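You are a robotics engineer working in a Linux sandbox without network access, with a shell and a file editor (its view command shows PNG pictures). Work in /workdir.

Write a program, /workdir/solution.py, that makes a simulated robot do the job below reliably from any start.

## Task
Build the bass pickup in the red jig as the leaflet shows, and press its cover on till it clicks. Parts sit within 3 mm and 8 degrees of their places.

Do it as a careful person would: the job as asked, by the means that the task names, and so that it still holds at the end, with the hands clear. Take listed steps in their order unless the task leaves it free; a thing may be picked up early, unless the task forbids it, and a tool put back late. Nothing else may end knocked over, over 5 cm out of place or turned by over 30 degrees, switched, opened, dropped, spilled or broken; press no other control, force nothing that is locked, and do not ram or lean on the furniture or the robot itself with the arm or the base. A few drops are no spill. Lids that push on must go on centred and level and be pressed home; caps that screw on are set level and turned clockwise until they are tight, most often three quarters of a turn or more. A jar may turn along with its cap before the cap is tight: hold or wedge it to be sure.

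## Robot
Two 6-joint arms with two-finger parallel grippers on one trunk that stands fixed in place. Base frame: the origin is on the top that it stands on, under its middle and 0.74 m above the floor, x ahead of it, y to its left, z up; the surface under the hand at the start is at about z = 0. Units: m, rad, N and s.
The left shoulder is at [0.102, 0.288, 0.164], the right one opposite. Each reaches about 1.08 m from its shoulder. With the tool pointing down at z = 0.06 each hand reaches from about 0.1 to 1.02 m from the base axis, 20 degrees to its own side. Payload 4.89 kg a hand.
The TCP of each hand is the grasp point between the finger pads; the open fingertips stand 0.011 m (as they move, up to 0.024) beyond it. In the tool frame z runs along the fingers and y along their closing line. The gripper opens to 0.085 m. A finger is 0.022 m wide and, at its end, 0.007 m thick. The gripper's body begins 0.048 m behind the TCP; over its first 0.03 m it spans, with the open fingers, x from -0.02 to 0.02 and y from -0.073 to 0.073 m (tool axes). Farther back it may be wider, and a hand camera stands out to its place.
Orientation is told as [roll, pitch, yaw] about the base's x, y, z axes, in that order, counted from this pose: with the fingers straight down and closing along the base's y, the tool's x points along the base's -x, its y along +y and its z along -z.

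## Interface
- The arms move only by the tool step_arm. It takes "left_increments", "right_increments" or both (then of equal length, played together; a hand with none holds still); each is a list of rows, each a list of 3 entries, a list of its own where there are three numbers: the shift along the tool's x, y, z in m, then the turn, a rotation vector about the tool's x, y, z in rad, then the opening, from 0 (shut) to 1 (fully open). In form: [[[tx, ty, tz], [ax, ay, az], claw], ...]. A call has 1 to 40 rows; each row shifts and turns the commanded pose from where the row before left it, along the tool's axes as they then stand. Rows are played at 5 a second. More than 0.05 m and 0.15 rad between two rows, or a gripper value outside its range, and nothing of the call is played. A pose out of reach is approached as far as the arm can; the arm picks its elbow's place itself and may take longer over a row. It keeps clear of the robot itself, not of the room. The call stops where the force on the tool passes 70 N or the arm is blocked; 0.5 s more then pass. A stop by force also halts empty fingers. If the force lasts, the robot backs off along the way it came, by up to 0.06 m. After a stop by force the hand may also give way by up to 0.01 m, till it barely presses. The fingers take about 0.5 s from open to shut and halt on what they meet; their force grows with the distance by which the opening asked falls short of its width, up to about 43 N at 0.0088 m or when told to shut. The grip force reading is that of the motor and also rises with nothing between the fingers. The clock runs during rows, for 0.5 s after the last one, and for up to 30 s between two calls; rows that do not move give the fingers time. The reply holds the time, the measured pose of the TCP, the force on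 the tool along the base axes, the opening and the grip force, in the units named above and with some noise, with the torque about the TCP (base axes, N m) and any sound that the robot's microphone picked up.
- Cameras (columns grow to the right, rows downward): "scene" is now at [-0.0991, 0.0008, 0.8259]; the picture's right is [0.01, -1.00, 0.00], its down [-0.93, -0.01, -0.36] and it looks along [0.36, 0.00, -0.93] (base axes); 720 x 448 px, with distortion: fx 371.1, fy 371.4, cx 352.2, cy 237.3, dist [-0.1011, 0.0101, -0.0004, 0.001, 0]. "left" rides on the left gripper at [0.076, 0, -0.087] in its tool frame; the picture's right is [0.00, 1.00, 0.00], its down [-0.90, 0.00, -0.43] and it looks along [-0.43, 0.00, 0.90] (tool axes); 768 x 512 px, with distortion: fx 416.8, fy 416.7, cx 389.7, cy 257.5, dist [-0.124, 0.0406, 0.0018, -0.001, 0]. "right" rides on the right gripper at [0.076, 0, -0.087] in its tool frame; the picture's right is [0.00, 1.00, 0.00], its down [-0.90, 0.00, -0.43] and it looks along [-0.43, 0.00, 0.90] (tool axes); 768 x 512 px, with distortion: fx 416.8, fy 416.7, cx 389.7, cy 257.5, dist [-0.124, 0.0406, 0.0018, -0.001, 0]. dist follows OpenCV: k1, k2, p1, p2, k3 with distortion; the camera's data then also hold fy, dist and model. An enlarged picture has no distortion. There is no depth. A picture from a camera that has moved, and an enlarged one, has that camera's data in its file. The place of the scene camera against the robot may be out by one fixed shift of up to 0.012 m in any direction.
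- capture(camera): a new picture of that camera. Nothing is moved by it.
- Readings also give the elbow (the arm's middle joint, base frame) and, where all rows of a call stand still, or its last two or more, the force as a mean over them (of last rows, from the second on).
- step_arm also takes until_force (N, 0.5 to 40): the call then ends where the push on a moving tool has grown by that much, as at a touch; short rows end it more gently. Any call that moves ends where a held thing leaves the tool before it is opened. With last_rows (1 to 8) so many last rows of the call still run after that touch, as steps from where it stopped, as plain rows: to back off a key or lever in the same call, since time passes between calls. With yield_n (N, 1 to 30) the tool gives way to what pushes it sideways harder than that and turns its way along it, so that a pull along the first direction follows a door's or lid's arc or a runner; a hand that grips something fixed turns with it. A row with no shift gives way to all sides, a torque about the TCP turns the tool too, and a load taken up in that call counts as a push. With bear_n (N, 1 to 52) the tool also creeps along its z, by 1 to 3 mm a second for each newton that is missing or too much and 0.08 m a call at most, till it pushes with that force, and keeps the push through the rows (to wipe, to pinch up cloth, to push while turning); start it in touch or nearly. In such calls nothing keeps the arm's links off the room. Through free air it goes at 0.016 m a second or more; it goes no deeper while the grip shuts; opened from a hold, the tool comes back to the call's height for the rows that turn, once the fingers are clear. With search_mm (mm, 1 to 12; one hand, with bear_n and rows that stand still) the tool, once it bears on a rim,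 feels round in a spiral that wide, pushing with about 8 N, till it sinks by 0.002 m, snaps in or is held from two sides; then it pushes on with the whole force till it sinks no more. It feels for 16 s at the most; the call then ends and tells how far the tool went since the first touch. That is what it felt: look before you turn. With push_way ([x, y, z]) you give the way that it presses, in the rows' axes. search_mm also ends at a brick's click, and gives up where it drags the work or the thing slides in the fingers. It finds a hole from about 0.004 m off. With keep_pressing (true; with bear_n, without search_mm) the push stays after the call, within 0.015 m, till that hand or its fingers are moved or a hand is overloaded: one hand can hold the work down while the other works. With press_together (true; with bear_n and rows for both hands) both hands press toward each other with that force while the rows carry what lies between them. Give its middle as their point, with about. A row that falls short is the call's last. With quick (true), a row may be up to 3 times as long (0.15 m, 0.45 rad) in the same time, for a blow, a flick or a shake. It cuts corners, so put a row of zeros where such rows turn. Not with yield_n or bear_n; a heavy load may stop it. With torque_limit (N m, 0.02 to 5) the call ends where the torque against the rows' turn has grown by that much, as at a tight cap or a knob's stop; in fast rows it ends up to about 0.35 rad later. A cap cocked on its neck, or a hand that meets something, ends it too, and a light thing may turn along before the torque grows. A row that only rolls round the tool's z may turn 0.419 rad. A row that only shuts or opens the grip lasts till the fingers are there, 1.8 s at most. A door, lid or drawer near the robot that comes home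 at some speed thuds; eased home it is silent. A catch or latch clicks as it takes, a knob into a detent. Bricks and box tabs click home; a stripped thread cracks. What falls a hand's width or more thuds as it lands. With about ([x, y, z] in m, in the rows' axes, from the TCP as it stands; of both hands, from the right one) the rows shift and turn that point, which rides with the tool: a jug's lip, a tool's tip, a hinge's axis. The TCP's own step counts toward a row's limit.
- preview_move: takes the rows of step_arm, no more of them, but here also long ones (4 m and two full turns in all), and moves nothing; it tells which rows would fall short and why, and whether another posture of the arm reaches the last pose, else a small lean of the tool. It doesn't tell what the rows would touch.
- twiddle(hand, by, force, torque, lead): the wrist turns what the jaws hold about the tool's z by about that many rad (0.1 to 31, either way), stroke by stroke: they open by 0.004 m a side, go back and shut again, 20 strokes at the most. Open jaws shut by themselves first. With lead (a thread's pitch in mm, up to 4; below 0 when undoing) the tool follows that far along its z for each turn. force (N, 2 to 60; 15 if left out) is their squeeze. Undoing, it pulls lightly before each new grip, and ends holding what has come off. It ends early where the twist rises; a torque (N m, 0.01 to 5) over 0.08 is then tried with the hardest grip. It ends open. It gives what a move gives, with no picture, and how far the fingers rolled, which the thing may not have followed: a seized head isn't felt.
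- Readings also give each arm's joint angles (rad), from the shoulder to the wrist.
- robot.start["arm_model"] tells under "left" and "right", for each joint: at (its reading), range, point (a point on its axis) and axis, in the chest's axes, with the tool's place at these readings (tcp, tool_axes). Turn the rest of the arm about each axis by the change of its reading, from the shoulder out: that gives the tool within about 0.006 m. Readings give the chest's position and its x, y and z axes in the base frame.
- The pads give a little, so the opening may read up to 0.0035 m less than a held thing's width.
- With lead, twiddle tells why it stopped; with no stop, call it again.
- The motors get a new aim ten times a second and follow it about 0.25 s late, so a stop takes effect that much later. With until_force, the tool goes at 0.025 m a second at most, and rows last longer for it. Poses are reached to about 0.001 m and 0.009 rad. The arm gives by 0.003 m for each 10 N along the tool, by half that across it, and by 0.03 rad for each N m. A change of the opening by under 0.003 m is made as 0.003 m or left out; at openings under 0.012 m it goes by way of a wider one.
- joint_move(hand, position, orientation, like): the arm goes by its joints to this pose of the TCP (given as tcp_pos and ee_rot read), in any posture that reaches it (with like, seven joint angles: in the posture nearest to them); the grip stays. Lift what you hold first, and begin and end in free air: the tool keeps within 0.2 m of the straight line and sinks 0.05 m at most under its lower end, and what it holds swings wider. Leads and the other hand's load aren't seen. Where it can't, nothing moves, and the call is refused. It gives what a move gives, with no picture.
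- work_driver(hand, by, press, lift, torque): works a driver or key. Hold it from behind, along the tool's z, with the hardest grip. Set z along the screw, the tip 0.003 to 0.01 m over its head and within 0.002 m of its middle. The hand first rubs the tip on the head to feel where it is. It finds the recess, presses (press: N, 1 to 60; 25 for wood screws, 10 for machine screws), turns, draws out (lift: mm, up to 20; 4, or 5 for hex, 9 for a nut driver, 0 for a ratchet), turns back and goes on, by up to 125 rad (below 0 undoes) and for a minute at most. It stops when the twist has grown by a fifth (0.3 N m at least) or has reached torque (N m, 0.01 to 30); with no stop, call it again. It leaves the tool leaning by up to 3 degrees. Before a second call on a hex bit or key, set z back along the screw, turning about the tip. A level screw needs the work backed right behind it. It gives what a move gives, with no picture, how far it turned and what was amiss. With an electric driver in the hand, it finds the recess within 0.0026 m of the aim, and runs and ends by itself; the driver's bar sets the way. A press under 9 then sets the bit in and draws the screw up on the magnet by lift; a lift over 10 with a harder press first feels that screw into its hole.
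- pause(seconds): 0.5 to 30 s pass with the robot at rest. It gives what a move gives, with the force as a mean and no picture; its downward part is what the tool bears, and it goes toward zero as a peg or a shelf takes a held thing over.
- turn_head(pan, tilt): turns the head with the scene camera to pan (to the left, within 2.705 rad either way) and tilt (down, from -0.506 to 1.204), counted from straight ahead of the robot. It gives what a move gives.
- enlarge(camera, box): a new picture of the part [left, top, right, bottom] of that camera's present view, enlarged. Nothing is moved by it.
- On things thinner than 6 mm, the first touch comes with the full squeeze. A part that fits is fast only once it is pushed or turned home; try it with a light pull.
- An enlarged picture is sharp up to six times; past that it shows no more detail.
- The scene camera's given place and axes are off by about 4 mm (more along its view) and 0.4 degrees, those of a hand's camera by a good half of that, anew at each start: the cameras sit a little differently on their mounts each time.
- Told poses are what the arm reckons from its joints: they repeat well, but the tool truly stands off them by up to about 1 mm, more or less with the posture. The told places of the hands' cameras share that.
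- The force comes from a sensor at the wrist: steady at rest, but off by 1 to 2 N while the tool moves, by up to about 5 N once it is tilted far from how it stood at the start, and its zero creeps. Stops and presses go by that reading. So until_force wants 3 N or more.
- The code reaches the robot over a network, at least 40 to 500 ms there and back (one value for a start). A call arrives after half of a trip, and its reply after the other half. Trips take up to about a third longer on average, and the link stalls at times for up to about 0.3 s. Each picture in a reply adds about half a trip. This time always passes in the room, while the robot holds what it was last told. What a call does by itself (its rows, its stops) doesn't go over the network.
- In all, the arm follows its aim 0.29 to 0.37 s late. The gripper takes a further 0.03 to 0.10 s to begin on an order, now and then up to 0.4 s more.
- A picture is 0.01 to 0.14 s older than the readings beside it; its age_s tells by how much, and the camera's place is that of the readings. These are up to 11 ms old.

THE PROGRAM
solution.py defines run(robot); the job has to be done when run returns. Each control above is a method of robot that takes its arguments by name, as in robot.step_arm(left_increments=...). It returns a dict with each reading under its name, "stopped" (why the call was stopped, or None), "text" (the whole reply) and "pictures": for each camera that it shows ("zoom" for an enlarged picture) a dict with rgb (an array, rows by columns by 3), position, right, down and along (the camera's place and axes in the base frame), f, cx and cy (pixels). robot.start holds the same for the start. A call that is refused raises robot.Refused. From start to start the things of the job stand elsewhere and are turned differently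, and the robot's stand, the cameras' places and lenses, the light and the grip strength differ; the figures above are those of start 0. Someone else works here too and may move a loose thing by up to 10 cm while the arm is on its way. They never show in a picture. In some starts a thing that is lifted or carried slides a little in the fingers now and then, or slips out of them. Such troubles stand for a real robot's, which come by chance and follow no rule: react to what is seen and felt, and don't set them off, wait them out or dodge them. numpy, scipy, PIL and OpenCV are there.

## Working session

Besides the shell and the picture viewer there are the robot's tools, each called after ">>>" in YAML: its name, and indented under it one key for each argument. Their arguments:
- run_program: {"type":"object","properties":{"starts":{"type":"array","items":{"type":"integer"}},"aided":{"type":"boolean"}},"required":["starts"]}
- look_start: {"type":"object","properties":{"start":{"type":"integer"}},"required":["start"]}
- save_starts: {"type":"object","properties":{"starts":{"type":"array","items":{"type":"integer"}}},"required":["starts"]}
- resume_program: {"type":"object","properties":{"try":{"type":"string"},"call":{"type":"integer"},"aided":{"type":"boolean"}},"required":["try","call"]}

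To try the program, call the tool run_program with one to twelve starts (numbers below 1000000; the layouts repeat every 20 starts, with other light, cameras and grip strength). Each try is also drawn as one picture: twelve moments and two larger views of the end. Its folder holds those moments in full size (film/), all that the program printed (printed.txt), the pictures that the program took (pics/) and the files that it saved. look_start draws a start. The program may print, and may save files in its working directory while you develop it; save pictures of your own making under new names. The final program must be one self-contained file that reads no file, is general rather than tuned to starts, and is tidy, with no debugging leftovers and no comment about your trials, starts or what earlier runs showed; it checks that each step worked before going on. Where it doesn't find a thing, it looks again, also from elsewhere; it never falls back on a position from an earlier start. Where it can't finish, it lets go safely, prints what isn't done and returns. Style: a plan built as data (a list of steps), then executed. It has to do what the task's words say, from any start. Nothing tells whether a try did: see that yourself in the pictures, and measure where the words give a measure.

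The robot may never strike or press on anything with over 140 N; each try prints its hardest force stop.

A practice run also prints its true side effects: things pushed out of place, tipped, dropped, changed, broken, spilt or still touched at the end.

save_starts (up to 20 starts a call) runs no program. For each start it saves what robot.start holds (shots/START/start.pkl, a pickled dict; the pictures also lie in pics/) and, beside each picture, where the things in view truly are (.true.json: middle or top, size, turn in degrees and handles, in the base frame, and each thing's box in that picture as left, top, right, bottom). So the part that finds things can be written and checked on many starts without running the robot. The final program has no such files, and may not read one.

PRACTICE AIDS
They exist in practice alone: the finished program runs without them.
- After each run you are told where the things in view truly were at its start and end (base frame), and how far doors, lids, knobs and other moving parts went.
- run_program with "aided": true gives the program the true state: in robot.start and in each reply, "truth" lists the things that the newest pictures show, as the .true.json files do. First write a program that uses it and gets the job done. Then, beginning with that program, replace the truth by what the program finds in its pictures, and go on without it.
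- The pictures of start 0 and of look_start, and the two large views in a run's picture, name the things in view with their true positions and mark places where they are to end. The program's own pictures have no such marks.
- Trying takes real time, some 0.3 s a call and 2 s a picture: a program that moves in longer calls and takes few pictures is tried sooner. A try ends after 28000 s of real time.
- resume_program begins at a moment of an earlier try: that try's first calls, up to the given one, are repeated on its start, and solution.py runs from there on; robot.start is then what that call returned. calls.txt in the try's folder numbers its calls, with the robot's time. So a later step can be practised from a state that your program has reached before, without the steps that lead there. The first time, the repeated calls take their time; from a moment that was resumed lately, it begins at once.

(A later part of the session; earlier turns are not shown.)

>>> run_program:
  starts: [21,22,23,24,25,26,27,28,29,30]

```text
start 21: the program ran to its end; ended at 173 s after 101 calls; force stops 0; side effects: none; picture: runs/013_start21/film.png
truly, at the start (base frame, m): brass baseplate middle [0.325, 0.215, 0.027], turned -90.0 degrees; maple spacer middle [0.242, 0.265, 0.02], turned -90.0 degrees; maple spacer middle [0.242, 0.22, 0.02], turned -90.0 degrees; alnico bar middle [0.24, 0.15, 0.02], turned -90.0 degrees; wound coil middle [0.415, -0.135, 0.015], turned -90.0 degrees; wound coil middle [0.36, -0.135, 0.015], turned -90.0 degrees; pickup cover middle [0.412, 0.215, 0.02], turned -90.0 degrees; pickup leaflet middle [0.568, 0.071, 0.133], turned -90.0 degrees; yellow duster middle [0.432, -0.408, 0.022], its own corners [[0.554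, -0.389, 0.021], [0.492, -0.415, 0.0], [0.324, -0.393, 0.002], [0.299, -0.414, 0.025]], 20% lying open; pickup jig middle [0.33, 0.04, 0.016], turned -90.0 degrees; pickup job board middle [0.33, 0.04, 0.009], turned -90.0 degrees; orange t-shirt middle [0.479, 0.482, 0.037], its own corners (two of the hem, then the upper outer ends) [[0.488, 0.566, 0.002], [0.505, 0.474, 0.002], [0.378, 0.465, 0.001], [0.553, 0.54, 0.001]], the middle of its top edge [0.416, 0.387, 0.002], 17% lying open
truly, at the end (base frame, m): brass baseplate middle [0.325, 0.215, 0.027], turned -90.0 degrees; maple spacer middle [0.242, 0.265, 0.02], turned -90.0 degrees; maple spacer middle [0.242, 0.22, 0.02], turned -90.0 degrees; alnico bar middle [0.24, 0.15, 0.02], turned -90.0 degrees; wound coil middle [0.415, -0.135, 0.015], turned -90.0 degrees; wound coil middle [0.36, -0.135, 0.015], turned -90.0 degrees; pickup cover middle [0.412, 0.215, 0.02], turned -90.0 degrees; pickup leaflet middle [0.568, 0.071, 0.133], turned -90.0 degrees; pickup jig middle [0.33, 0.04, 0.016], turned -90.0 degrees; pickup job board middle [0.33, 0.04, 0.009], turned -90.0 degrees; yellow duster middle [0.432, -0.408, 0.022], its own corners [[0.554, -0.389, 0.021], [0.492, -0.415, 0.0], [0.324, -0.393, 0.002], [0.299, -0.414, 0.025]], 20% lying open; orange t-shirt middle [0.479, 0.482, 0.037], its own corners (two of the hem, then the upper outer ends) [[0.488, 0.566, 0.002], [0.505, 0.474, 0.002], [0.378, 0.465, 0.001], [0.553, 0.54, 0.001]], the middle of its top edge [0.416, 0.387, 0.002], 17% lying open
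left [-0.57  1.32 -1.02  0.92 -2.25  1.21] [0.   0.   0.33]
right [ 2.77  1.33 -0.81  0.27 -2.82  1.31] [0.14 0.41 0.33]
jig [329.89, 39.58, 16.0, 89.97, 0.0, 0.0] leaf [474.11, 70.43, -0.83, 89.92, 0.0, 0.0] 122.1 103.01059174537659
172.8 148.9900553226471

start 22: the program ran to its end; ended at 167 s after 101 calls; force stops 0; side effects: none; picture: runs/013_start22/film.png
truly, at the start (base frame, m): brass baseplate middle [0.325, 0.215, 0.027], turned -90.0 degrees; maple spacer middle [0.242, 0.265, 0.02], turned -90.0 degrees; maple spacer middle [0.242, 0.22, 0.02], turned -90.0 degrees; alnico bar middle [0.24, 0.15, 0.02], turned -90.0 degrees; wound coil middle [0.435, -0.093, 0.015], turned 71.0 degrees; wound coil middle [0.372, -0.173, 0.015], turned 74.0 degrees; pickup cover middle [0.412, 0.215, 0.02], turned -90.0 degrees; pickup leaflet middle [0.575, 0.09, 0.133], turned -90.0 degrees; yellow duster middle [0.432, -0.408, 0.022], its own corners [[0.554, -0.389, 0.021], [0.492, -0.415, 0.0], [0.324, -0.393, 0.002], [0.299, -0.414, 0.025]], 20% lying open; orange t-shirt middle [0.479, 0.482, 0.037], its own corners (two of the hem, then the upper outer ends) [[0.488, 0.566, 0.002], [0.505, 0.474, 0.002], [0.378, 0.465, 0.001], [0.553, 0.54, 0.001]], the middle of its top edge [0.416, 0.387, 0.002], 17% lying open; pickup jig middle [0.33, 0.04, 0.016], turned -90.0 degrees; pickup job board middle [0.33, 0.04, 0.009], turned -90.0 degrees
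truly, at the end (base frame, m): brass baseplate middle [0.325, 0.215, 0.027], turned -90.0 degrees; maple spacer middle [0.242, 0.265, 0.02], turned -90.0 degrees; maple spacer middle [0.242, 0.22, 0.02], turned -90.0 degrees; alnico bar middle [0.24, 0.15, 0.02], turned -90.0 degrees; wound coil middle [0.435, -0.093, 0.015], turned 71.0 degrees; wound coil middle [0.372, -0.173, 0.015], turned 74.0 degrees; pole piece middle [0.282, -0.214, 0.02], turned 61.0 degrees; pole piece middle [0.277, -0.291, 0.011], turned 93.0 degrees; pickup cover middle [0.412, 0.215, 0.02], turned -90.0 degrees; pickup leaflet middle [0.575, 0.09, 0.133], turned -90.0 degrees; pickup jig middle [0.33, 0.04, 0.016], turned -90.0 degrees; pickup job board middle [0.33, 0.04, 0.009], turned -90.0 degrees; yellow duster middle [0.432, -0.408, 0.022], its own corners [[0.554, -0.389, 0.021], [0.492, -0.415, 0.0], [0.324, -0.393, 0.002], [0.299, -0.414, 0.025]], 20% lying open; orange t-shirt middle [0.479, 0.482, 0.037], its own corners (two of the hem, then the upper outer ends) [[0.488, 0.566, 0.002], [0.505, 0.474, 0.002], [0.378, 0.465, 0.001], [0.553, 0.54, 0.001]], the middle of its top edge [0.416, 0.387, 0.002], 17% lying open
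left [-1.79  0.11 -2.62  0.23 -0.12  1.18] [0.   0.   0.43]
right [-2.16 -0.99  4.4   4.54 -0.97 -0.05] [ 0.09 -0.84  0.33]
jig [329.6, 39.8, 16.0, 89.94, 0.0, 0.0] leaf [479.63, 91.27, 0.46, 90.09, 0.0, 0.0] 118.4 105.27742624282837
166.8 148.97868490219116

start 23: the program ran to its end; ended at 200 s after 101 calls; force stops 0; side effects: none; picture: runs/013_start23/film.png
truly, at the start (base frame, m): brass baseplate middle [0.275, 0.115, 0.027], turned -90.0 degrees; maple spacer middle [0.192, 0.165, 0.02], turned -90.0 degrees; maple spacer middle [0.192, 0.12, 0.02], turned -90.0 degrees; alnico bar middle [0.19, 0.05, 0.02], turned -90.0 degrees; wound coil middle [0.365, -0.235, 0.015], turned -90.0 degrees; wound coil middle [0.31, -0.235, 0.015], turned -90.0 degrees; pole piece middle [0.137, -0.241, 0.005], turned 104.0 degrees; pickup cover middle [0.362, 0.115, 0.02], turned -90.0 degrees; pickup leaflet middle [0.528, -0.006, 0.133], turned -92.0 degrees; yellow duster middle [0.382, -0.508, 0.022], its own corners [[0.504, -0.489, 0.021], [0.442, -0.514, 0.0], [0.274, -0.492, 0.002], [0.249, -0.514, 0.025]], 20% lying open; pickup jig middle [0.28, -0.06, 0.016], turned -90.0 degrees; pickup job board middle [0.28, -0.06, 0.009], turned -90.0 degrees
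truly, at the end (base frame, m): brass baseplate middle [0.275, 0.115, 0.027], turned -90.0 degrees; maple spacer middle [0.192, 0.165, 0.02], turned -90.0 degrees; maple spacer middle [0.192, 0.12, 0.02], turned -90.0 degrees; alnico bar middle [0.19, 0.05, 0.02], turned -90.0 degrees; wound coil middle [0.365, -0.235, 0.015], turned -90.0 degrees; wound coil middle [0.31, -0.235, 0.015], turned -90.0 degrees; pole piece middle [0.137, -0.241, 0.005], turned 104.0 degrees; pole piece middle [0.144, -0.263, 0.005], turned -89.0 degrees; pickup cover middle [0.362, 0.115, 0.02], turned -90.0 degrees; pickup leaflet middle [0.528, -0.006, 0.133], turned -92.0 degrees; yellow duster middle [0.382, -0.508, 0.022], its own corners [[0.504, -0.489, 0.021], [0.442, -0.514, 0.0], [0.274, -0.492, 0.002], [0.249, -0.514, 0.025]], 20% lying open; pickup jig middle [0.28, -0.06, 0.016], turned -90.0 degrees; pickup job board middle [0.28, -0.06, 0.009], turned -90.0 degrees; orange t-shirt middle [0.429, 0.383, 0.037], its own corners (two of the hem, then the upper outer ends) [[0.438, 0.466, 0.002], [0.455, 0.375, 0.002], [0.327, 0.365, 0.001], [0.503, 0.44, 0.001]], the middle of its top edge [0.365, 0.287, 0.002], 17% lying open
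left [0.79 0.04 0.01 2.82 0.25 0.63] [0.   0.   0.53]
right [ 1.38  2.   -0.16  2.44 -3.13  1.38] [ 0.31 -0.46  0.73]
jig [279.67, -60.5, 16.0, 89.93, 0.0, 0.0] leaf [430.92, -3.7, 1.07, 88.3, 0.0, 0.0] 138.4 113.20462965965271
198.9 166.84554648399353

start 24: the program ran to its end; ended at 174 s after 101 calls; force stops 0; side effects: none; picture: runs/013_start24/film.png
truly, at the start (base frame, m): brass baseplate middle [0.325, 0.215, 0.027], turned -90.0 degrees; maple spacer middle [0.242, 0.265, 0.02], turned -90.0 degrees; maple spacer middle [0.242, 0.22, 0.02], turned -90.0 degrees; alnico bar middle [0.24, 0.15, 0.02], turned -90.0 degrees; wound coil middle [0.458, -0.18, 0.011], turned -103.0 degrees; wound coil middle [0.36, -0.135, 0.015], turned -90.0 degrees; pole piece middle [0.153, 0.001, 0.011], turned -35.0 degrees; pole piece middle [0.242, 0.01, 0.02], turned 59.0 degrees; pole piece middle [0.122, -0.023, 0.011], turned -129.0 degrees; pole piece middle [0.142, -0.106, 0.011], turned 150.0 degrees; pole piece middle [0.222, -0.27, 0.011], turned -12.0 degrees; pickup cover middle [0.412, 0.215, 0.02], turned -90.0 degrees; pickup leaflet middle [0.593, 0.171, 0.133], turned -91.0 degrees; yellow duster middle [0.432, -0.408, 0.022], its own corners [[0.554, -0.389, 0.021], [0.492, -0.415, 0.0], [0.324, -0.393, 0.002], [0.299, -0.414, 0.025]], 20% lying open; pickup jig middle [0.33, 0.04, 0.016], turned -90.0 degrees; pickup job board middle [0.33, 0.04, 0.009], turned -90.0 degrees
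truly, at the end (base frame, m): brass baseplate middle [0.325, 0.215, 0.027], turned -90.0 degrees; maple spacer middle [0.242, 0.265, 0.02], turned -90.0 degrees; maple spacer middle [0.242, 0.22, 0.02], turned -90.0 degrees; alnico bar middle [0.24, 0.15, 0.02], turned -90.0 degrees; wound coil middle [0.458, -0.18, 0.011], turned -103.0 degrees; wound coil middle [0.36, -0.135, 0.015], turned -90.0 degrees; pole piece middle [0.153, 0.001, 0.011], turned -35.0 degrees; pole piece middle [0.242, 0.01, 0.02], turned 59.0 degrees; pole piece middle [0.122, -0.023, 0.011], turned -129.0 degrees; pole piece middle [0.142, -0.106, 0.011], turned 150.0 degrees; pole piece middle [0.222, -0.27, 0.011], turned -12.0 degrees; pole piece middle [0.271, -0.232, 0.005], turned 180.0 degrees; pickup cover middle [0.412, 0.215, 0.02], turned -90.0 degrees; pickup leaflet middle [0.593, 0.171, 0.133], turned -91.0 degrees; pickup jig middle [0.33, 0.04, 0.016], turned -90.0 degrees; pickup job board middle [0.33, 0.04, 0.009], turned -90.0 degrees
left [ 2.6  -0.24 -2.33 -2.27  0.8  -0.02] [0.   0.   0.23]
right [-0.7   0.32  1.38  3.86  0.69  0.67] [ 1.74 -0.92  0.73]
jig [330.07, 40.22, 16.0, 89.8, 0.0, 0.0] leaf [495.24, 173.35, -0.24, 89.47, 0.0, 0.0] 122.9 101.18413734436035
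173.4 145.53534531593323

start 25: the program ran to its end; ended at 194 s after 95 calls; force stops 0; side effects: none; picture: runs/013_start25/film.png
truly, at the start (base frame, m): brass baseplate middle [0.325, 0.215, 0.027], turned -90.0 degrees; maple spacer middle [0.242, 0.265, 0.02], turned -90.0 degrees; maple spacer middle [0.242, 0.22, 0.02], turned -90.0 degrees; alnico bar middle [0.24, 0.15, 0.02], turned -90.0 degrees; wound coil middle [0.339, -0.123, 0.015], turned 84.0 degrees; wound coil middle [0.501, -0.18, 0.006], turned 137.0 degrees; pole piece middle [0.221, -0.233, 0.011], turned -130.0 degrees; pole piece middle [0.221, 0.013, 0.02], turned 91.0 degrees; pole piece middle [0.246, -0.029, 0.02], turned 60.0 degrees; pole piece middle [0.155, -0.268, 0.011], turned 144.0 degrees; pickup cover middle [0.412, 0.215, 0.02], turned -90.0 degrees; yellow duster middle [0.432, -0.408, 0.022], its own corners [[0.554, -0.389, 0.021], [0.492, -0.415, 0.0], [0.324, -0.393, 0.002], [0.299, -0.414, 0.025]], 20% lying open; pickup leaflet middle [0.562, 0.089, 0.133], turned -90.0 degrees; orange t-shirt middle [0.479, 0.482, 0.037], its own corners (two of the hem, then the upper outer ends) [[0.488, 0.566, 0.002], [0.505, 0.474, 0.002], [0.378, 0.465, 0.001], [0.553, 0.54, 0.001]], the middle of its top edge [0.416, 0.387, 0.002], 17% lying open; pickup jig middle [0.33, 0.04, 0.016], turned -90.0 degrees; pickup job board middle [0.33, 0.04, 0.009], turned -90.0 degrees
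truly, at the end (base frame, m): brass baseplate middle [0.325, 0.215, 0.027], turned -90.0 degrees; maple spacer middle [0.242, 0.265, 0.02], turned -90.0 degrees; maple spacer middle [0.242, 0.22, 0.02], turned -90.0 degrees; alnico bar middle [0.24, 0.15, 0.02], turned -90.0 degrees; wound coil middle [0.339, -0.123, 0.015], turned 84.0 degrees; wound coil middle [0.501, -0.18, 0.006], turned 137.0 degrees; pole piece middle [0.252, 0.002, 0.02], turned -15.0 degrees; pole piece middle [0.221, -0.233, 0.011], turned -130.0 degrees; pole piece middle [0.266, -0.203, 0.02], turned 16.0 degrees; pole piece middle [0.221, 0.013, 0.02], turned 91.0 degrees; pole piece middle [0.246, -0.029, 0.02], turned 60.0 degrees; pole piece middle [0.155, -0.268, 0.011], turned 144.0 degrees; pickup cover middle [0.412, 0.215, 0.02], turned -90.0 degrees; pickup jig middle [0.33, 0.04, 0.016], turned -90.0 degrees; pickup job board middle [0.33, 0.04, 0.009], turned -90.0 degrees; pickup leaflet middle [0.562, 0.089, 0.133], turned -90.0 degrees
left [ 2.4  -0.7   5.81  0.57 -0.8   0.82] [0.   0.   0.53]
right [-1.11  2.25  1.59  4.94 -2.48  0.73] [-1.23 -0.26  0.13]
jig [330.68, 39.54, 16.0, 89.67, 0.0, 0.0] leaf [467.51, 90.25, 1.29, 89.6, 0.0, 0.0] 139.9 117.19244718551636
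the right camera cannot get a view of [481.  39.  16.]
the left camera cannot get a view of [482. 209.  16.]
193.6 163.26893615722656

start 26: the program ran to its end; ended at 174 s after 101 calls; force stops 0; side effects: none; picture: runs/013_start26/film.png
truly, at the start (base frame, m): brass baseplate middle [0.327, 0.192, 0.027], turned -113.0 degrees; maple spacer middle [0.242, 0.265, 0.02], turned -90.0 degrees; maple spacer middle [0.242, 0.22, 0.02], turned -90.0 degrees; alnico bar middle [0.24, 0.15, 0.02], turned -90.0 degrees; wound coil middle [0.415, -0.135, 0.015], turned -90.0 degrees; wound coil middle [0.348, -0.178, 0.015], turned -69.0 degrees; pole piece middle [0.174, 0.006, 0.011], turned 167.0 degrees; pole piece middle [0.145, -0.002, 0.011], turned -137.0 degrees; pole piece middle [0.119, -0.245, 0.011], turned 151.0 degrees; pole piece middle [0.219, -0.132, 0.02], turned 130.0 degrees; pole piece middle [0.319, -0.058, 0.02], turned 161.0 degrees; pole piece middle [0.273, -0.08, 0.02], turned -73.0 degrees; pole piece middle [0.27, -0.277, 0.011], turned 143.0 degrees; pole piece middle [0.315, -0.26, 0.011], turned 39.0 degrees; pickup cover middle [0.412, 0.215, 0.02], turned -90.0 degrees; pickup leaflet middle [0.583, 0.122, 0.133], turned -92.0 degrees
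truly, at the end (base frame, m): brass baseplate middle [0.327, 0.192, 0.027], turned -113.0 degrees; maple spacer middle [0.242, 0.265, 0.02], turned -90.0 degrees; maple spacer middle [0.242, 0.22, 0.02], turned -90.0 degrees; alnico bar middle [0.24, 0.15, 0.02], turned -90.0 degrees; wound coil middle [0.415, -0.135, 0.015], turned -90.0 degrees; wound coil middle [0.348, -0.178, 0.015], turned -69.0 degrees; pole piece middle [0.174, 0.006, 0.011], turned 167.0 degrees; pole piece middle [0.145, -0.002, 0.011], turned -137.0 degrees; pole piece middle [0.119, -0.245, 0.011], turned 151.0 degrees; pole piece middle [0.219, -0.132, 0.02], turned 130.0 degrees; pole piece middle [0.319, -0.058, 0.02], turned 161.0 degrees; pole piece middle [0.273, -0.08, 0.02], turned -73.0 degrees; pole piece middle [0.27, -0.277, 0.011], turned 143.0 degrees; pole piece middle [0.315, -0.26, 0.011], turned 39.0 degrees; pickup cover middle [0.412, 0.215, 0.02], turned -90.0 degrees; pickup leaflet middle [0.583, 0.122, 0.133], turned -92.0 degrees
left [ 1.59  1.11 -1.28  0.99 -0.54  0.8 ] [0.   0.   0.23]
right [ 1.65  2.63 -0.06  2.49  3.99  0.38] [-1.42 -0.74  0.03]
jig [330.54, 39.61, 16.0, 90.01, 0.0, 0.0] leaf [494.13, 124.34, 0.38, 87.71, 0.0, 0.0] 122.9 103.7803704738617
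173.7 148.74194765090942

start 27: the program ran to its end; ended at 185 s after 101 calls; force stops 0; side effects: none; picture: runs/013_start27/film.png
truly, at the start (base frame, m): brass baseplate middle [0.225, 0.265, 0.027], turned -90.0 degrees; alnico bar middle [0.14, 0.2, 0.02], turned -90.0 degrees; wound coil middle [0.353, -0.118, 0.014], turned 1.0 degrees; wound coil middle [0.258, -0.129, 0.015], turned 89.0 degrees; pole piece middle [0.116, -0.181, 0.005], turned 180.0 degrees; pole piece middle [0.152, -0.182, 0.005], turned -180.0 degrees; pole piece middle [0.128, -0.198, 0.011], turned 74.0 degrees; pickup cover middle [0.312, 0.249, 0.02], turned -114.0 degrees; orange t-shirt middle [0.379, 0.532, 0.037], its own corners (two of the hem, then the upper outer ends) [[0.388, 0.616, 0.002], [0.405, 0.524, 0.002], [0.278, 0.515, 0.001], [0.453, 0.59, 0.001]], the middle of its top edge [0.316, 0.437, 0.002], 17% lying open; pickup leaflet middle [0.479, 0.176, 0.133], turned -92.0 degrees; pickup jig middle [0.23, 0.09, 0.016], turned -90.0 degrees; pickup job board middle [0.23, 0.09, 0.009], turned -90.0 degrees
truly, at the end (base frame, m): brass baseplate middle [0.225, 0.265, 0.027], turned -90.0 degrees; maple spacer middle [0.142, 0.315, 0.02], turned -90.0 degrees; maple spacer middle [0.142, 0.27, 0.02], turned -90.0 degrees; alnico bar middle [0.14, 0.2, 0.02], turned -90.0 degrees; wound coil middle [0.353, -0.118, 0.014], turned 1.0 degrees; wound coil middle [0.258, -0.129, 0.015], turned 89.0 degrees; pole piece middle [0.116, -0.181, 0.005], turned 180.0 degrees; pole piece middle [0.152, -0.182, 0.005], turned -180.0 degrees; pole piece middle [0.128, -0.198, 0.011], turned 74.0 degrees; pickup cover middle [0.312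, 0.249, 0.02], turned -114.0 degrees; pickup leaflet middle [0.479, 0.176, 0.133], turned -92.0 degrees; pickup jig middle [0.23, 0.09, 0.016], turned -90.0 degrees; pickup job board middle [0.23, 0.09, 0.009], turned -90.0 degrees; yellow duster middle [0.332, -0.358, 0.022], its own corners [[0.454, -0.339, 0.021], [0.392, -0.365, 0.0], [0.224, -0.343, 0.002], [0.199, -0.364, 0.025]], 20% lying open; orange t-shirt middle [0.379, 0.532, 0.037], its own corners (two of the hem, then the upper outer ends) [[0.388, 0.616, 0.002], [0.405, 0.524, 0.002], [0.278, 0.515, 0.001], [0.453, 0.59, 0.001]], the middle of its top edge [0.316, 0.437, 0.002], 17% lying open
left [ 0.87 -0.65 -2.74 -0.13 -0.65  0.4 ] [0.   0.   0.73]
right [ 0.91  1.56  0.42  2.21 -2.59  0.47] [-0.93  0.97  0.93]
jig [230.03, 89.26, 16.0, 90.03, 0.0, 0.0] leaf [384.09, 177.38, -2.08, 87.58, 0.0, 0.0] 129.2 109.9975848197937
184.2 158.80857396125793

start 28: the program ran to its end; ended at 166 s after 103 calls; force stops 0; side effects: none; picture: runs/013_start28/film.png
truly, at the start (base frame, m): brass baseplate middle [0.325, 0.165, 0.027], turned -90.0 degrees; maple spacer middle [0.242, 0.215, 0.02], turned -90.0 degrees; maple spacer middle [0.242, 0.17, 0.02], turned -90.0 degrees; alnico bar middle [0.24, 0.1, 0.02], turned -90.0 degrees; wound coil middle [0.463, -0.218, 0.012], turned -25.0 degrees; wound coil middle [0.34, -0.222, 0.015], turned 102.0 degrees; pickup cover middle [0.425, 0.093, 0.02], turned -85.0 degrees; pickup leaflet middle [0.575, 0.04, 0.133], turned -90.0 degrees; yellow duster middle [0.432, -0.458, 0.022], its own corners [[0.554, -0.439, 0.021], [0.492, -0.464, 0.0], [0.324, -0.442, 0.002], [0.299, -0.464, 0.025]], 20% lying open; pickup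 jig middle [0.33, -0.01, 0.016], turned -90.0 degrees; pickup job board middle [0.33, -0.01, 0.009], turned -90.0 degrees
truly, at the end (base frame, m): brass baseplate middle [0.325, 0.165, 0.027], turned -90.0 degrees; maple spacer middle [0.242, 0.215, 0.02], turned -90.0 degrees; maple spacer middle [0.242, 0.17, 0.02], turned -90.0 degrees; alnico bar middle [0.24, 0.1, 0.02], turned -90.0 degrees; wound coil middle [0.463, -0.218, 0.012], turned -25.0 degrees; wound coil middle [0.34, -0.222, 0.015], turned 102.0 degrees; pole piece middle [0.276, -0.28, 0.011], turned -75.0 degrees; pickup cover middle [0.425, 0.093, 0.02], turned -85.0 degrees; pickup leaflet middle [0.575, 0.04, 0.133], turned -90.0 degrees; yellow duster middle [0.432, -0.458, 0.022], its own corners [[0.554, -0.439, 0.021], [0.492, -0.464, 0.0], [0.324, -0.442, 0.002], [0.299, -0.464, 0.025]], 20% lying open; orange t-shirt middle [0.479, 0.433, 0.037], its own corners (two of the hem, then the upper outer ends) [[0.488, 0.516, 0.002], [0.505, 0.425, 0.002], [0.377, 0.415, 0.001], [0.553, 0.49, 0.001]], the middle of its top edge [0.415, 0.337, 0.002], 17% lying open; pickup jig middle [0.33, -0.01, 0.016], turned -90.0 degrees; pickup job board middle [0.33, -0.01, 0.009], turned -90.0 degrees
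left [-0.29  2.99 -1.34  1.18  0.32 -0.19] [0.   0.   0.93]
right [ 0.18  0.77 -1.41 -0.22  2.27  0.29] [ 0.07 -0.5   1.33]
jig [330.0, -9.66, 16.0, 90.01, 0.0, 0.0] leaf [480.85, 41.2, -2.43, 90.04, 0.0, 0.0] 117.5 100.6738166809082
165.6 143.8984386920929

start 29: the program ran to its end; ended at 174 s after 98 calls; force stops 0; side effects: none; picture: runs/013_start29/film.png
truly, at the start (base frame, m): brass baseplate middle [0.325, 0.215, 0.027], turned -90.0 degrees; maple spacer middle [0.242, 0.265, 0.02], turned -90.0 degrees; maple spacer middle [0.242, 0.22, 0.02], turned -90.0 degrees; alnico bar middle [0.24, 0.15, 0.02], turned -90.0 degrees; wound coil middle [0.418, -0.029, 0.015], turned 84.0 degrees; wound coil middle [0.354, -0.171, 0.015], turned 92.0 degrees; pole piece middle [0.433, -0.257, 0.011], turned -15.0 degrees; pickup cover middle [0.412, 0.215, 0.02], turned -90.0 degrees; pickup leaflet middle [0.583, 0.071, 0.133], turned -96.0 degrees; yellow duster middle [0.432, -0.408, 0.022], its own corners [[0.554, -0.389, 0.021], [0.492, -0.415, 0.0], [0.324, -0.393, 0.002], [0.299, -0.414, 0.025]], 20% lying open; orange t-shirt middle [0.479, 0.482, 0.037], its own corners (two of the hem, then the upper outer ends) [[0.488, 0.566, 0.002], [0.505, 0.474, 0.002], [0.378, 0.465, 0.001], [0.553, 0.54, 0.001]], the middle of its top edge [0.416, 0.387, 0.002], 17% lying open; pickup jig middle [0.33, 0.04, 0.016], turned -90.0 degrees
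truly, at the end (base frame, m): brass baseplate middle [0.325, 0.215, 0.027], turned -90.0 degrees; maple spacer middle [0.242, 0.265, 0.02], turned -90.0 degrees; maple spacer middle [0.242, 0.22, 0.02], turned -90.0 degrees; alnico bar middle [0.24, 0.15, 0.02], turned -90.0 degrees; wound coil middle [0.418, -0.029, 0.015], turned 84.0 degrees; wound coil middle [0.354, -0.171, 0.015], turned 92.0 degrees; pole piece middle [0.433, -0.257, 0.011], turned -15.0 degrees; pickup cover middle [0.412, 0.215, 0.02], turned -90.0 degrees; pickup leaflet middle [0.583, 0.071, 0.133], turned -96.0 degrees; pickup jig middle [0.33, 0.04, 0.016], turned -90.0 degrees; pickup job board middle [0.33, 0.04, 0.009], turned -90.0 degrees; yellow duster middle [0.432, -0.408, 0.022], its own corners [[0.554, -0.389, 0.021], [0.492, -0.415, 0.0], [0.324, -0.393, 0.002], [0.299, -0.414, 0.025]], 20% lying open; orange t-shirt middle [0.479, 0.482, 0.037], its own corners (two of the hem, then the upper outer ends) [[0.488, 0.566, 0.002], [0.505, 0.474, 0.002], [0.378, 0.465, 0.001], [0.553, 0.54, 0.001]], the middle of its top edge [0.416, 0.387, 0.002], 17% lying open
left [-0.33  1.3   0.94  3.93  2.22 -0.59] [0.   0.   1.33]
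right [-2.19 -1.32 -1.31 -0.58 -1.42  0.12] [-0.34  1.35  0.53]
jig [329.85, 40.03, 16.0, 89.91, 0.0, 0.0] leaf [486.15, 81.55, 0.41, 83.94, 0.0, 0.0] 124.2 107.70779657363892
the right camera cannot get a view of [ 480. -130.   16.]
173.3 152.02013635635376

start 30: the program ran to its end; ended at 181 s after 101 calls; force stops 0; side effects: none; picture: runs/013_start30/film.png
truly, at the start (base frame, m): brass baseplate middle [0.322, 0.16, 0.024], turned 175.0 degrees; maple spacer middle [0.242, 0.265, 0.02], turned -90.0 degrees; maple spacer middle [0.242, 0.22, 0.02], turned -90.0 degrees; alnico bar middle [0.24, 0.15, 0.02], turned -90.0 degrees; wound coil middle [0.415, -0.135, 0.015], turned -90.0 degrees; wound coil middle [0.332, -0.134, 0.015], turned -86.0 degrees; pickup cover middle [0.412, 0.215, 0.02], turned -90.0 degrees; pickup leaflet middle [0.58, 0.141, 0.133], turned -93.0 degrees; yellow duster middle [0.432, -0.408, 0.022], its own corners [[0.554, -0.389, 0.021], [0.492, -0.415, 0.0], [0.324, -0.393, 0.002], [0.299, -0.414, 0.025]], 20% lying open; pickup jig middle [0.33, 0.04, 0.016], turned -90.0 degrees; pickup job board middle [0.33, 0.04, 0.009], turned -90.0 degrees; orange t-shirt middle [0.479, 0.482, 0.037], its own corners (two of the hem, then the upper outer ends) [[0.488, 0.566, 0.002], [0.505, 0.474, 0.002], [0.378, 0.465, 0.001], [0.553, 0.54, 0.001]], the middle of its top edge [0.416, 0.387, 0.002], 17% lying open
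truly, at the end (base frame, m): brass baseplate middle [0.322, 0.16, 0.024], turned 175.0 degrees; maple spacer middle [0.242, 0.265, 0.02], turned -90.0 degrees; maple spacer middle [0.242, 0.22, 0.02], turned -90.0 degrees; alnico bar middle [0.24, 0.15, 0.02], turned -90.0 degrees; wound coil middle [0.415, -0.135, 0.015], turned -90.0 degrees; wound coil middle [0.332, -0.134, 0.015], turned -86.0 degrees; pole piece middle [0.313, -0.255, 0.011], turned -97.0 degrees; pole piece middle [0.263, -0.227, 0.011], turned 57.0 degrees; pickup cover middle [0.412, 0.215, 0.02], turned -90.0 degrees; pickup leaflet middle [0.58, 0.141, 0.133], turned -93.0 degrees; pickup jig middle [0.33, 0.04, 0.016], turned -90.0 degrees; pickup job board middle [0.33, 0.04, 0.009], turned -90.0 degrees; yellow duster middle [0.432, -0.408, 0.022], its own corners [[0.554, -0.389, 0.021], [0.492, -0.415, 0.0], [0.324, -0.393, 0.002], [0.299, -0.414, 0.025]], 20% lying open; orange t-shirt middle [0.479, 0.482, 0.037], its own corners (two of the hem, then the upper outer ends) [[0.488, 0.566, 0.002], [0.505, 0.474, 0.002], [0.378, 0.465, 0.001], [0.553, 0.54, 0.001]], the middle of its top edge [0.416, 0.387, 0.002], 17% lying open
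left [-2.69  0.67  0.64 -0.43  0.82 -0.19] [0.   0.   0.43]
right [ 0.73 -0.62  2.94  3.44  0.69  0.63] [-0.53  0.11  0.53]
jig [330.43, 39.89, 16.0, 90.09, 0.0, 0.0] leaf [486.62, 148.61, 2.24, 86.86, 0.0, 0.0] 126.9 107.4140088558197
180.2 152.82636094093323
```

```bash
cd /workdir; ls runs | tail -12
```

```text
011_start1
012_start0
013_start21
013_start22
013_start23
013_start24
013_start25
013_start26
013_start27
013_start28
013_start29
013_start30
```

>>> run_program:
  starts: [31,33,35,36,38,39]

```text
start 31: the program ran to its end; ended at 171 s after 101 calls; force stops 0; side effects: none; picture: runs/014_start31/film.png
truly, at the start (base frame, m): brass baseplate middle [0.275, 0.215, 0.027], turned -90.0 degrees; maple spacer middle [0.192, 0.265, 0.02], turned -90.0 degrees; maple spacer middle [0.192, 0.22, 0.02], turned -90.0 degrees; alnico bar middle [0.19, 0.15, 0.02], turned -90.0 degrees; wound coil middle [0.362, -0.088, 0.015], turned -7.0 degrees; wound coil middle [0.306, -0.176, 0.015], turned -100.0 degrees; pole piece middle [0.045, -0.094, 0.011], turned -114.0 degrees; pole piece middle [0.142, -0.04, 0.011], turned -11.0 degrees; pole piece middle [0.203, -0.33, 0.011], turned 169.0 degrees; pole piece middle [0.069, -0.194, 0.011], turned 97.0 degrees; pole piece middle [0.101, -0.038, 0.011], turned 8.0 degrees; pole piece middle [0.107, -0.096, 0.011], turned 44.0 degrees; pole piece middle [0.054, -0.147, 0.011], turned 101.0 degrees; pole piece middle [0.16, -0.208, 0.011], turned -1.0 degrees; pickup cover middle [0.365, 0.233, 0.02], turned -66.0 degrees; pickup leaflet middle [0.535, 0.126, 0.133], turned -93.0 degrees
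truly, at the end (base frame, m): brass baseplate middle [0.275, 0.215, 0.027], turned -90.0 degrees; maple spacer middle [0.192, 0.265, 0.02], turned -90.0 degrees; maple spacer middle [0.192, 0.22, 0.02], turned -90.0 degrees; alnico bar middle [0.19, 0.15, 0.02], turned -90.0 degrees; wound coil middle [0.362, -0.088, 0.015], turned -7.0 degrees; wound coil middle [0.306, -0.176, 0.015], turned -100.0 degrees; pole piece middle [0.045, -0.094, 0.011], turned -114.0 degrees; pole piece middle [0.142, -0.04, 0.011], turned -11.0 degrees; pole piece middle [0.069, -0.194, 0.011], turned 97.0 degrees; pole piece middle [0.101, -0.038, 0.011], turned 8.0 degrees; pole piece middle [0.107, -0.096, 0.011], turned 44.0 degrees; pole piece middle [0.054, -0.147, 0.011], turned 101.0 degrees; pole piece middle [0.16, -0.208, 0.011], turned -1.0 degrees; pickup cover middle [0.365, 0.233, 0.02], turned -66.0 degrees; pickup leaflet middle [0.535, 0.126, 0.133], turned -93.0 degrees; pickup jig middle [0.28, 0.04, 0.016], turned -90.0 degrees
left [ 2.59 -1.57  0.19  0.97 -1.69  1.1 ] [0.   0.   0.63]
right [-1.53 -0.95  4.19  2.1  -0.12  0.62] [-0.17  0.56  0.63]
jig [279.27, 39.41, 16.0, 89.86, 0.0, 0.0] leaf [436.36, 131.35, 2.26, 86.72, 0.0, 0.0] 120.4 98.79365944862366
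170.6 140.96835684776306

start 33: the program ran to its end; ended at 200 s after 98 calls; force stops 0; side effects: none; picture: runs/014_start33/film.png
truly, at the start (base frame, m): brass baseplate middle [0.225, 0.215, 0.027], turned -90.0 degrees; maple spacer middle [0.142, 0.265, 0.02], turned -90.0 degrees; maple spacer middle [0.142, 0.22, 0.02], turned -90.0 degrees; alnico bar middle [0.14, 0.15, 0.02], turned -90.0 degrees; wound coil middle [0.352, 0.058, 0.012], turned 85.0 degrees; wound coil middle [0.26, -0.135, 0.015], turned -90.0 degrees; pickup cover middle [0.312, 0.215, 0.02], turned -90.0 degrees; pickup leaflet middle [0.475, 0.09, 0.133], turned -90.0 degrees; yellow duster middle [0.332, -0.408, 0.022], its own corners [[0.454, -0.389, 0.021], [0.392, -0.415, 0.0], [0.224, -0.393, 0.002], [0.199, -0.414, 0.025]], 20% lying open; pickup jig middle [0.23, 0.04, 0.016], turned -90.0 degrees; orange t-shirt middle [0.379, 0.482, 0.037], its own corners (two of the hem, then the upper outer ends) [[0.388, 0.566, 0.002], [0.405, 0.474, 0.002], [0.278, 0.465, 0.001], [0.453, 0.54, 0.001]], the middle of its top edge [0.316, 0.387, 0.002], 17% lying open
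truly, at the end (base frame, m): brass baseplate middle [0.225, 0.215, 0.027], turned -90.0 degrees; maple spacer middle [0.142, 0.265, 0.02], turned -90.0 degrees; maple spacer middle [0.142, 0.22, 0.02], turned -90.0 degrees; alnico bar middle [0.14, 0.15, 0.02], turned -90.0 degrees; wound coil middle [0.352, 0.058, 0.012], turned 85.0 degrees; wound coil middle [0.26, -0.135, 0.015], turned -90.0 degrees; pickup cover middle [0.312, 0.215, 0.02], turned -90.0 degrees; pickup leaflet middle [0.475, 0.09, 0.133], turned -90.0 degrees; pickup jig middle [0.23, 0.04, 0.016], turned -90.0 degrees; pickup job board middle [0.23, 0.04, 0.009], turned -90.0 degrees; yellow duster middle [0.332, -0.408, 0.022], its own corners [[0.454, -0.389, 0.021], [0.392, -0.415, 0.0], [0.224, -0.393, 0.002], [0.199, -0.414, 0.025]], 20% lying open; orange t-shirt middle [0.379, 0.482, 0.037], its own corners (two of the hem, then the upper outer ends) [[0.388, 0.566, 0.002], [0.405, 0.474, 0.002], [0.278, 0.465, 0.001], [0.453, 0.54, 0.001]], the middle of its top edge [0.316, 0.387, 0.002], 17% lying open
left [ 1.72 -0.81 -4.88  2.61 -0.87  1.21] [0.   0.   0.53]
right [-2.91  0.52 -0.82 -1.04  0.24 -0.1 ] [ 0.39 -0.2   0.83]
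jig [229.63, 39.94, 16.0, 89.96, 0.0, 0.0] leaf [376.79, 89.08, -0.94, 89.87, 0.0, 0.0] 139.1 112.31040644645691
the right camera cannot get a view of [40. 40. 16.]
199.7 158.80808019638062

start 35: the program ran to its end; ended at 170 s after 101 calls; force stops 0; side effects: none; picture: runs/014_start35/film.png
truly, at the start (base frame, m): brass baseplate middle [0.424, -0.002, 0.019], turned 100.0 degrees; maple spacer middle [0.242, 0.165, 0.02], turned -90.0 degrees; maple spacer middle [0.242, 0.12, 0.02], turned -90.0 degrees; alnico bar middle [0.24, 0.05, 0.02], turned -90.0 degrees; wound coil middle [0.412, -0.208, 0.015], turned -98.0 degrees; wound coil middle [0.36, -0.235, 0.015], turned -90.0 degrees; pole piece middle [0.128, -0.195, 0.011], turned -87.0 degrees; pole piece middle [0.168, -0.096, 0.011], turned -174.0 degrees; pole piece middle [0.234, -0.142, 0.02], turned -175.0 degrees; pole piece middle [0.276, -0.284, 0.02], turned -146.0 degrees; pickup cover middle [0.379, 0.118, 0.02], turned -93.0 degrees; pickup leaflet middle [0.575, -0.01, 0.133], turned -90.0 degrees; yellow duster middle [0.431, -0.508, 0.022], its own corners [[0.554, -0.489, 0.021], [0.492, -0.515, 0.0], [0.324, -0.493, 0.002], [0.299, -0.514, 0.025]], 20% lying open; pickup jig middle [0.33, -0.06, 0.016], turned -90.0 degrees; pickup job board middle [0.33, -0.06, 0.009], turned -90.0 degrees
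truly, at the end (base frame, m): brass baseplate middle [0.424, -0.002, 0.019], turned 100.0 degrees; maple spacer middle [0.242, 0.165, 0.02], turned -90.0 degrees; maple spacer middle [0.242, 0.12, 0.02], turned -90.0 degrees; alnico bar middle [0.24, 0.05, 0.02], turned -90.0 degrees; wound coil middle [0.412, -0.208, 0.015], turned -98.0 degrees; wound coil middle [0.36, -0.235, 0.015], turned -90.0 degrees; pole piece middle [0.138, -0.12, 0.011], turned -94.0 degrees; pole piece middle [0.275, -0.364, 0.011], turned -151.0 degrees; pole piece middle [0.168, -0.096, 0.011], turned -174.0 degrees; pole piece middle [0.276, -0.284, 0.02], turned -146.0 degrees; pickup cover middle [0.379, 0.118, 0.02], turned -93.0 degrees; pickup leaflet middle [0.575, -0.01, 0.133], turned -90.0 degrees; yellow duster middle [0.431, -0.508, 0.022], its own corners [[0.554, -0.489, 0.021], [0.492, -0.515, 0.0], [0.324, -0.493, 0.002], [0.299, -0.514, 0.025]], 20% lying open; pickup jig middle [0.33, -0.06, 0.016], turned -90.0 degrees; pickup job board middle [0.33, -0.06, 0.009], turned -90.0 degrees; orange t-shirt middle [0.479, 0.382, 0.037], its own corners (two of the hem, then the upper outer ends) [[0.488, 0.466, 0.002], [0.505, 0.374, 0.002], [0.378, 0.365, 0.001], [0.553, 0.44, 0.001]], the middle of its top edge [0.416, 0.287, 0.002], 17% lying open
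left [-0.21  2.55  1.53  0.29 -2.15  0.54] [0.   0.   0.53]
right [-2.55  0.89 -3.8   0.16  0.76 -0.01] [ 0.67 -0.56  0.63]
jig [329.85, -59.91, 16.0, 89.91, 0.0, 0.0] leaf [481.2, -7.53, -0.7, 89.79, 0.0, 0.0] 120.2 98.80635213851929
169.4 140.33321261405945

start 36: the program ran to its end; ended at 191 s after 98 calls; force stops 0; side effects: none; picture: runs/014_start36/film.png
truly, at the start (base frame, m): brass baseplate middle [0.325, 0.215, 0.027], turned -90.0 degrees; maple spacer middle [0.242, 0.265, 0.02], turned -90.0 degrees; maple spacer middle [0.242, 0.22, 0.02], turned -90.0 degrees; alnico bar middle [0.24, 0.15, 0.02], turned -90.0 degrees; wound coil middle [0.415, -0.135, 0.015], turned -90.0 degrees; wound coil middle [0.333, -0.164, 0.015], turned -95.0 degrees; pole piece middle [0.202, -0.216, 0.005], turned -88.0 degrees; pickup cover middle [0.412, 0.215, 0.02], turned -90.0 degrees; pickup leaflet middle [0.572, 0.127, 0.133], turned -87.0 degrees; orange t-shirt middle [0.479, 0.482, 0.037], its own corners (two of the hem, then the upper outer ends) [[0.488, 0.566, 0.002], [0.505, 0.474, 0.002], [0.378, 0.465, 0.001], [0.553, 0.54, 0.001]], the middle of its top edge [0.416, 0.387, 0.002], 17% lying open; yellow duster middle [0.432, -0.408, 0.022], its own corners [[0.554, -0.389, 0.021], [0.492, -0.415, 0.0], [0.324, -0.393, 0.002], [0.299, -0.414, 0.025]], 20% lying open
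truly, at the end (base frame, m): brass baseplate middle [0.325, 0.215, 0.027], turned -90.0 degrees; maple spacer middle [0.242, 0.265, 0.02], turned -90.0 degrees; maple spacer middle [0.242, 0.22, 0.02], turned -90.0 degrees; alnico bar middle [0.24, 0.15, 0.02], turned -90.0 degrees; wound coil middle [0.415, -0.135, 0.015], turned -90.0 degrees; wound coil middle [0.333, -0.164, 0.015], turned -95.0 degrees; pole piece middle [0.202, -0.216, 0.005], turned -88.0 degrees; pickup cover middle [0.412, 0.215, 0.02], turned -90.0 degrees; pickup jig middle [0.33, 0.04, 0.016], turned -90.0 degrees; pickup job board middle [0.33, 0.04, 0.009], turned -90.0 degrees; pickup leaflet middle [0.572, 0.127, 0.133], turned -87.0 degrees; yellow duster middle [0.432, -0.408, 0.022], its own corners [[0.554, -0.389, 0.021], [0.492, -0.415, 0.0], [0.324, -0.393, 0.002], [0.299, -0.414, 0.025]], 20% lying open; orange t-shirt middle [0.479, 0.482, 0.037], its own corners (two of the hem, then the upper outer ends) [[0.488, 0.566, 0.002], [0.505, 0.474, 0.002], [0.378, 0.465, 0.001], [0.553, 0.54, 0.001]], the middle of its top edge [0.416, 0.387, 0.002], 17% lying open
left [ 3.8   1.47 -1.45 -1.2   1.05 -0.18] [0.   0.   0.43]
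right [ 0.06  1.24 -2.57  1.05  1.08  0.36] [0.2  0.62 0.53]
jig [330.82, 40.34, 16.0, 89.84, 0.0, 0.0] leaf [478.28, 122.81, -1.42, 93.4, 0.0, 0.0] 135.4 109.33934330940247
the left camera cannot get a view of [481. 210.  16.]
190.3 150.26915645599365

start 38: the program ran to its end; ended at 201 s after 103 calls; force stops 0; side effects: none; picture: runs/014_start38/film.png
truly, at the start (base frame, m): brass baseplate middle [0.325, 0.165, 0.027], turned -90.0 degrees; maple spacer middle [0.242, 0.215, 0.02], turned -90.0 degrees; maple spacer middle [0.242, 0.17, 0.02], turned -90.0 degrees; alnico bar middle [0.24, 0.1, 0.02], turned -90.0 degrees; wound coil middle [0.424, -0.097, 0.015], turned 116.0 degrees; wound coil middle [0.389, -0.224, 0.015], turned -112.0 degrees; pole piece middle [0.205, -0.173, 0.011], turned -73.0 degrees; pole piece middle [0.168, -0.053, 0.011], turned -41.0 degrees; pole piece middle [0.27, -0.293, 0.011], turned -12.0 degrees; pole piece middle [0.278, -0.241, 0.02], turned 77.0 degrees; pole piece middle [0.198, -0.049, 0.011], turned 175.0 degrees; pole piece middle [0.135, -0.145, 0.011], turned -144.0 degrees; pole piece middle [0.148, -0.197, 0.011], turned 110.0 degrees; pickup cover middle [0.408, 0.178, 0.02], turned -94.0 degrees; pickup leaflet middle [0.573, 0.031, 0.133], turned -91.0 degrees; yellow duster middle [0.432, -0.458, 0.022], its own corners [[0.554, -0.439, 0.021], [0.492, -0.464, 0.0], [0.324, -0.442, 0.002], [0.299, -0.464, 0.025]], 20% lying open
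truly, at the end (base frame, m): brass baseplate middle [0.325, 0.165, 0.027], turned -90.0 degrees; maple spacer middle [0.242, 0.215, 0.02], turned -90.0 degrees; maple spacer middle [0.242, 0.17, 0.02], turned -90.0 degrees; alnico bar middle [0.24, 0.1, 0.02], turned -90.0 degrees; wound coil middle [0.424, -0.097, 0.015], turned 116.0 degrees; wound coil middle [0.389, -0.224, 0.015], turned -112.0 degrees; pole piece middle [0.205, -0.173, 0.011], turned -73.0 degrees; pole piece middle [0.168, -0.053, 0.011], turned -41.0 degrees; pole piece middle [0.27, -0.293, 0.011], turned -12.0 degrees; pole piece middle [0.278, -0.241, 0.02], turned 77.0 degrees; pole piece middle [0.198, -0.049, 0.011], turned 175.0 degrees; pole piece middle [0.135, -0.145, 0.011], turned -144.0 degrees; pole piece middle [0.148, -0.197, 0.011], turned 110.0 degrees; pickup cover middle [0.408, 0.178, 0.02], turned -94.0 degrees; pickup leaflet middle [0.573, 0.031, 0.133], turned -91.0 degrees; yellow duster middle [0.432, -0.458, 0.022], its own corners [[0.554, -0.439, 0.021], [0.492, -0.464, 0.0], [0.324, -0.442, 0.002], [0.299, -0.464, 0.025]], 20% lying open
left [-0.94  1.22 -1.87  1.14 -0.68 -0.03] [0.   0.   0.93]
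right [ 0.75 -0.63  4.21 -0.74 -1.78  0.29] [ 0.37 -0.78  0.83]
jig [329.45, -11.06, 16.0, 89.73, 0.0, 0.0] leaf [479.85, 32.79, -0.83, 89.26, 0.0, 0.0] 139.0 109.80531454086304
200.4 158.06477856636047

start 39: the program ran to its end; ended at 176 s after 101 calls; force stops 0; side effects: none; picture: runs/014_start39/film.png
truly, at the start (base frame, m): brass baseplate middle [0.275, 0.165, 0.027], turned -90.0 degrees; maple spacer middle [0.192, 0.215, 0.02], turned -90.0 degrees; maple spacer middle [0.192, 0.17, 0.02], turned -90.0 degrees; alnico bar middle [0.19, 0.1, 0.02], turned -90.0 degrees; wound coil middle [0.422, -0.203, 0.012], turned -5.0 degrees; wound coil middle [0.309, -0.148, 0.015], turned -108.0 degrees; pickup cover middle [0.362, 0.165, 0.02], turned -90.0 degrees; pickup leaflet middle [0.543, 0.074, 0.133], turned -94.0 degrees; yellow duster middle [0.382, -0.458, 0.022], its own corners [[0.504, -0.439, 0.021], [0.442, -0.464, 0.0], [0.274, -0.442, 0.002], [0.249, -0.464, 0.025]], 20% lying open; pickup jig middle [0.28, -0.01, 0.016], turned -90.0 degrees
truly, at the end (base frame, m): brass baseplate middle [0.275, 0.165, 0.027], turned -90.0 degrees; maple spacer middle [0.192, 0.215, 0.02], turned -90.0 degrees; maple spacer middle [0.192, 0.17, 0.02], turned -90.0 degrees; alnico bar middle [0.19, 0.1, 0.02], turned -90.0 degrees; wound coil middle [0.422, -0.203, 0.012], turned -5.0 degrees; wound coil middle [0.309, -0.148, 0.015], turned -108.0 degrees; pole piece middle [0.267, -0.345, 0.011], turned -10.0 degrees; pickup cover middle [0.362, 0.165, 0.02], turned -90.0 degrees; pickup leaflet middle [0.543, 0.074, 0.133], turned -94.0 degrees; yellow duster middle [0.382, -0.458, 0.022], its own corners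 [[0.504, -0.439, 0.021], [0.442, -0.464, 0.0], [0.274, -0.442, 0.002], [0.249, -0.464, 0.025]], 20% lying open; pickup jig middle [0.28, -0.01, 0.016], turned -90.0 degrees; pickup job board middle [0.28, -0.01, 0.009], turned -90.0 degrees; orange t-shirt middle [0.429, 0.433, 0.037], its own corners (two of the hem, then the upper outer ends) [[0.438, 0.516, 0.002], [0.455, 0.425, 0.002], [0.327, 0.415, 0.001], [0.503, 0.49, 0.001]], the middle of its top edge [0.365, 0.337, 0.002], 17% lying open
left [-1.25 -0.71  0.06 -1.48 -3.4   0.89] [0.   0.   0.63]
right [ 1.3   0.62  3.1   5.22 -1.09  0.54] [-0.06  0.08  0.63]
jig [279.09, -10.35, 16.0, 89.99, 0.0, 0.0] leaf [449.52, 80.03, 0.31, 86.27, 0.0, 0.0] 123.9 100.15407037734985
175.5 142.19332718849182
```

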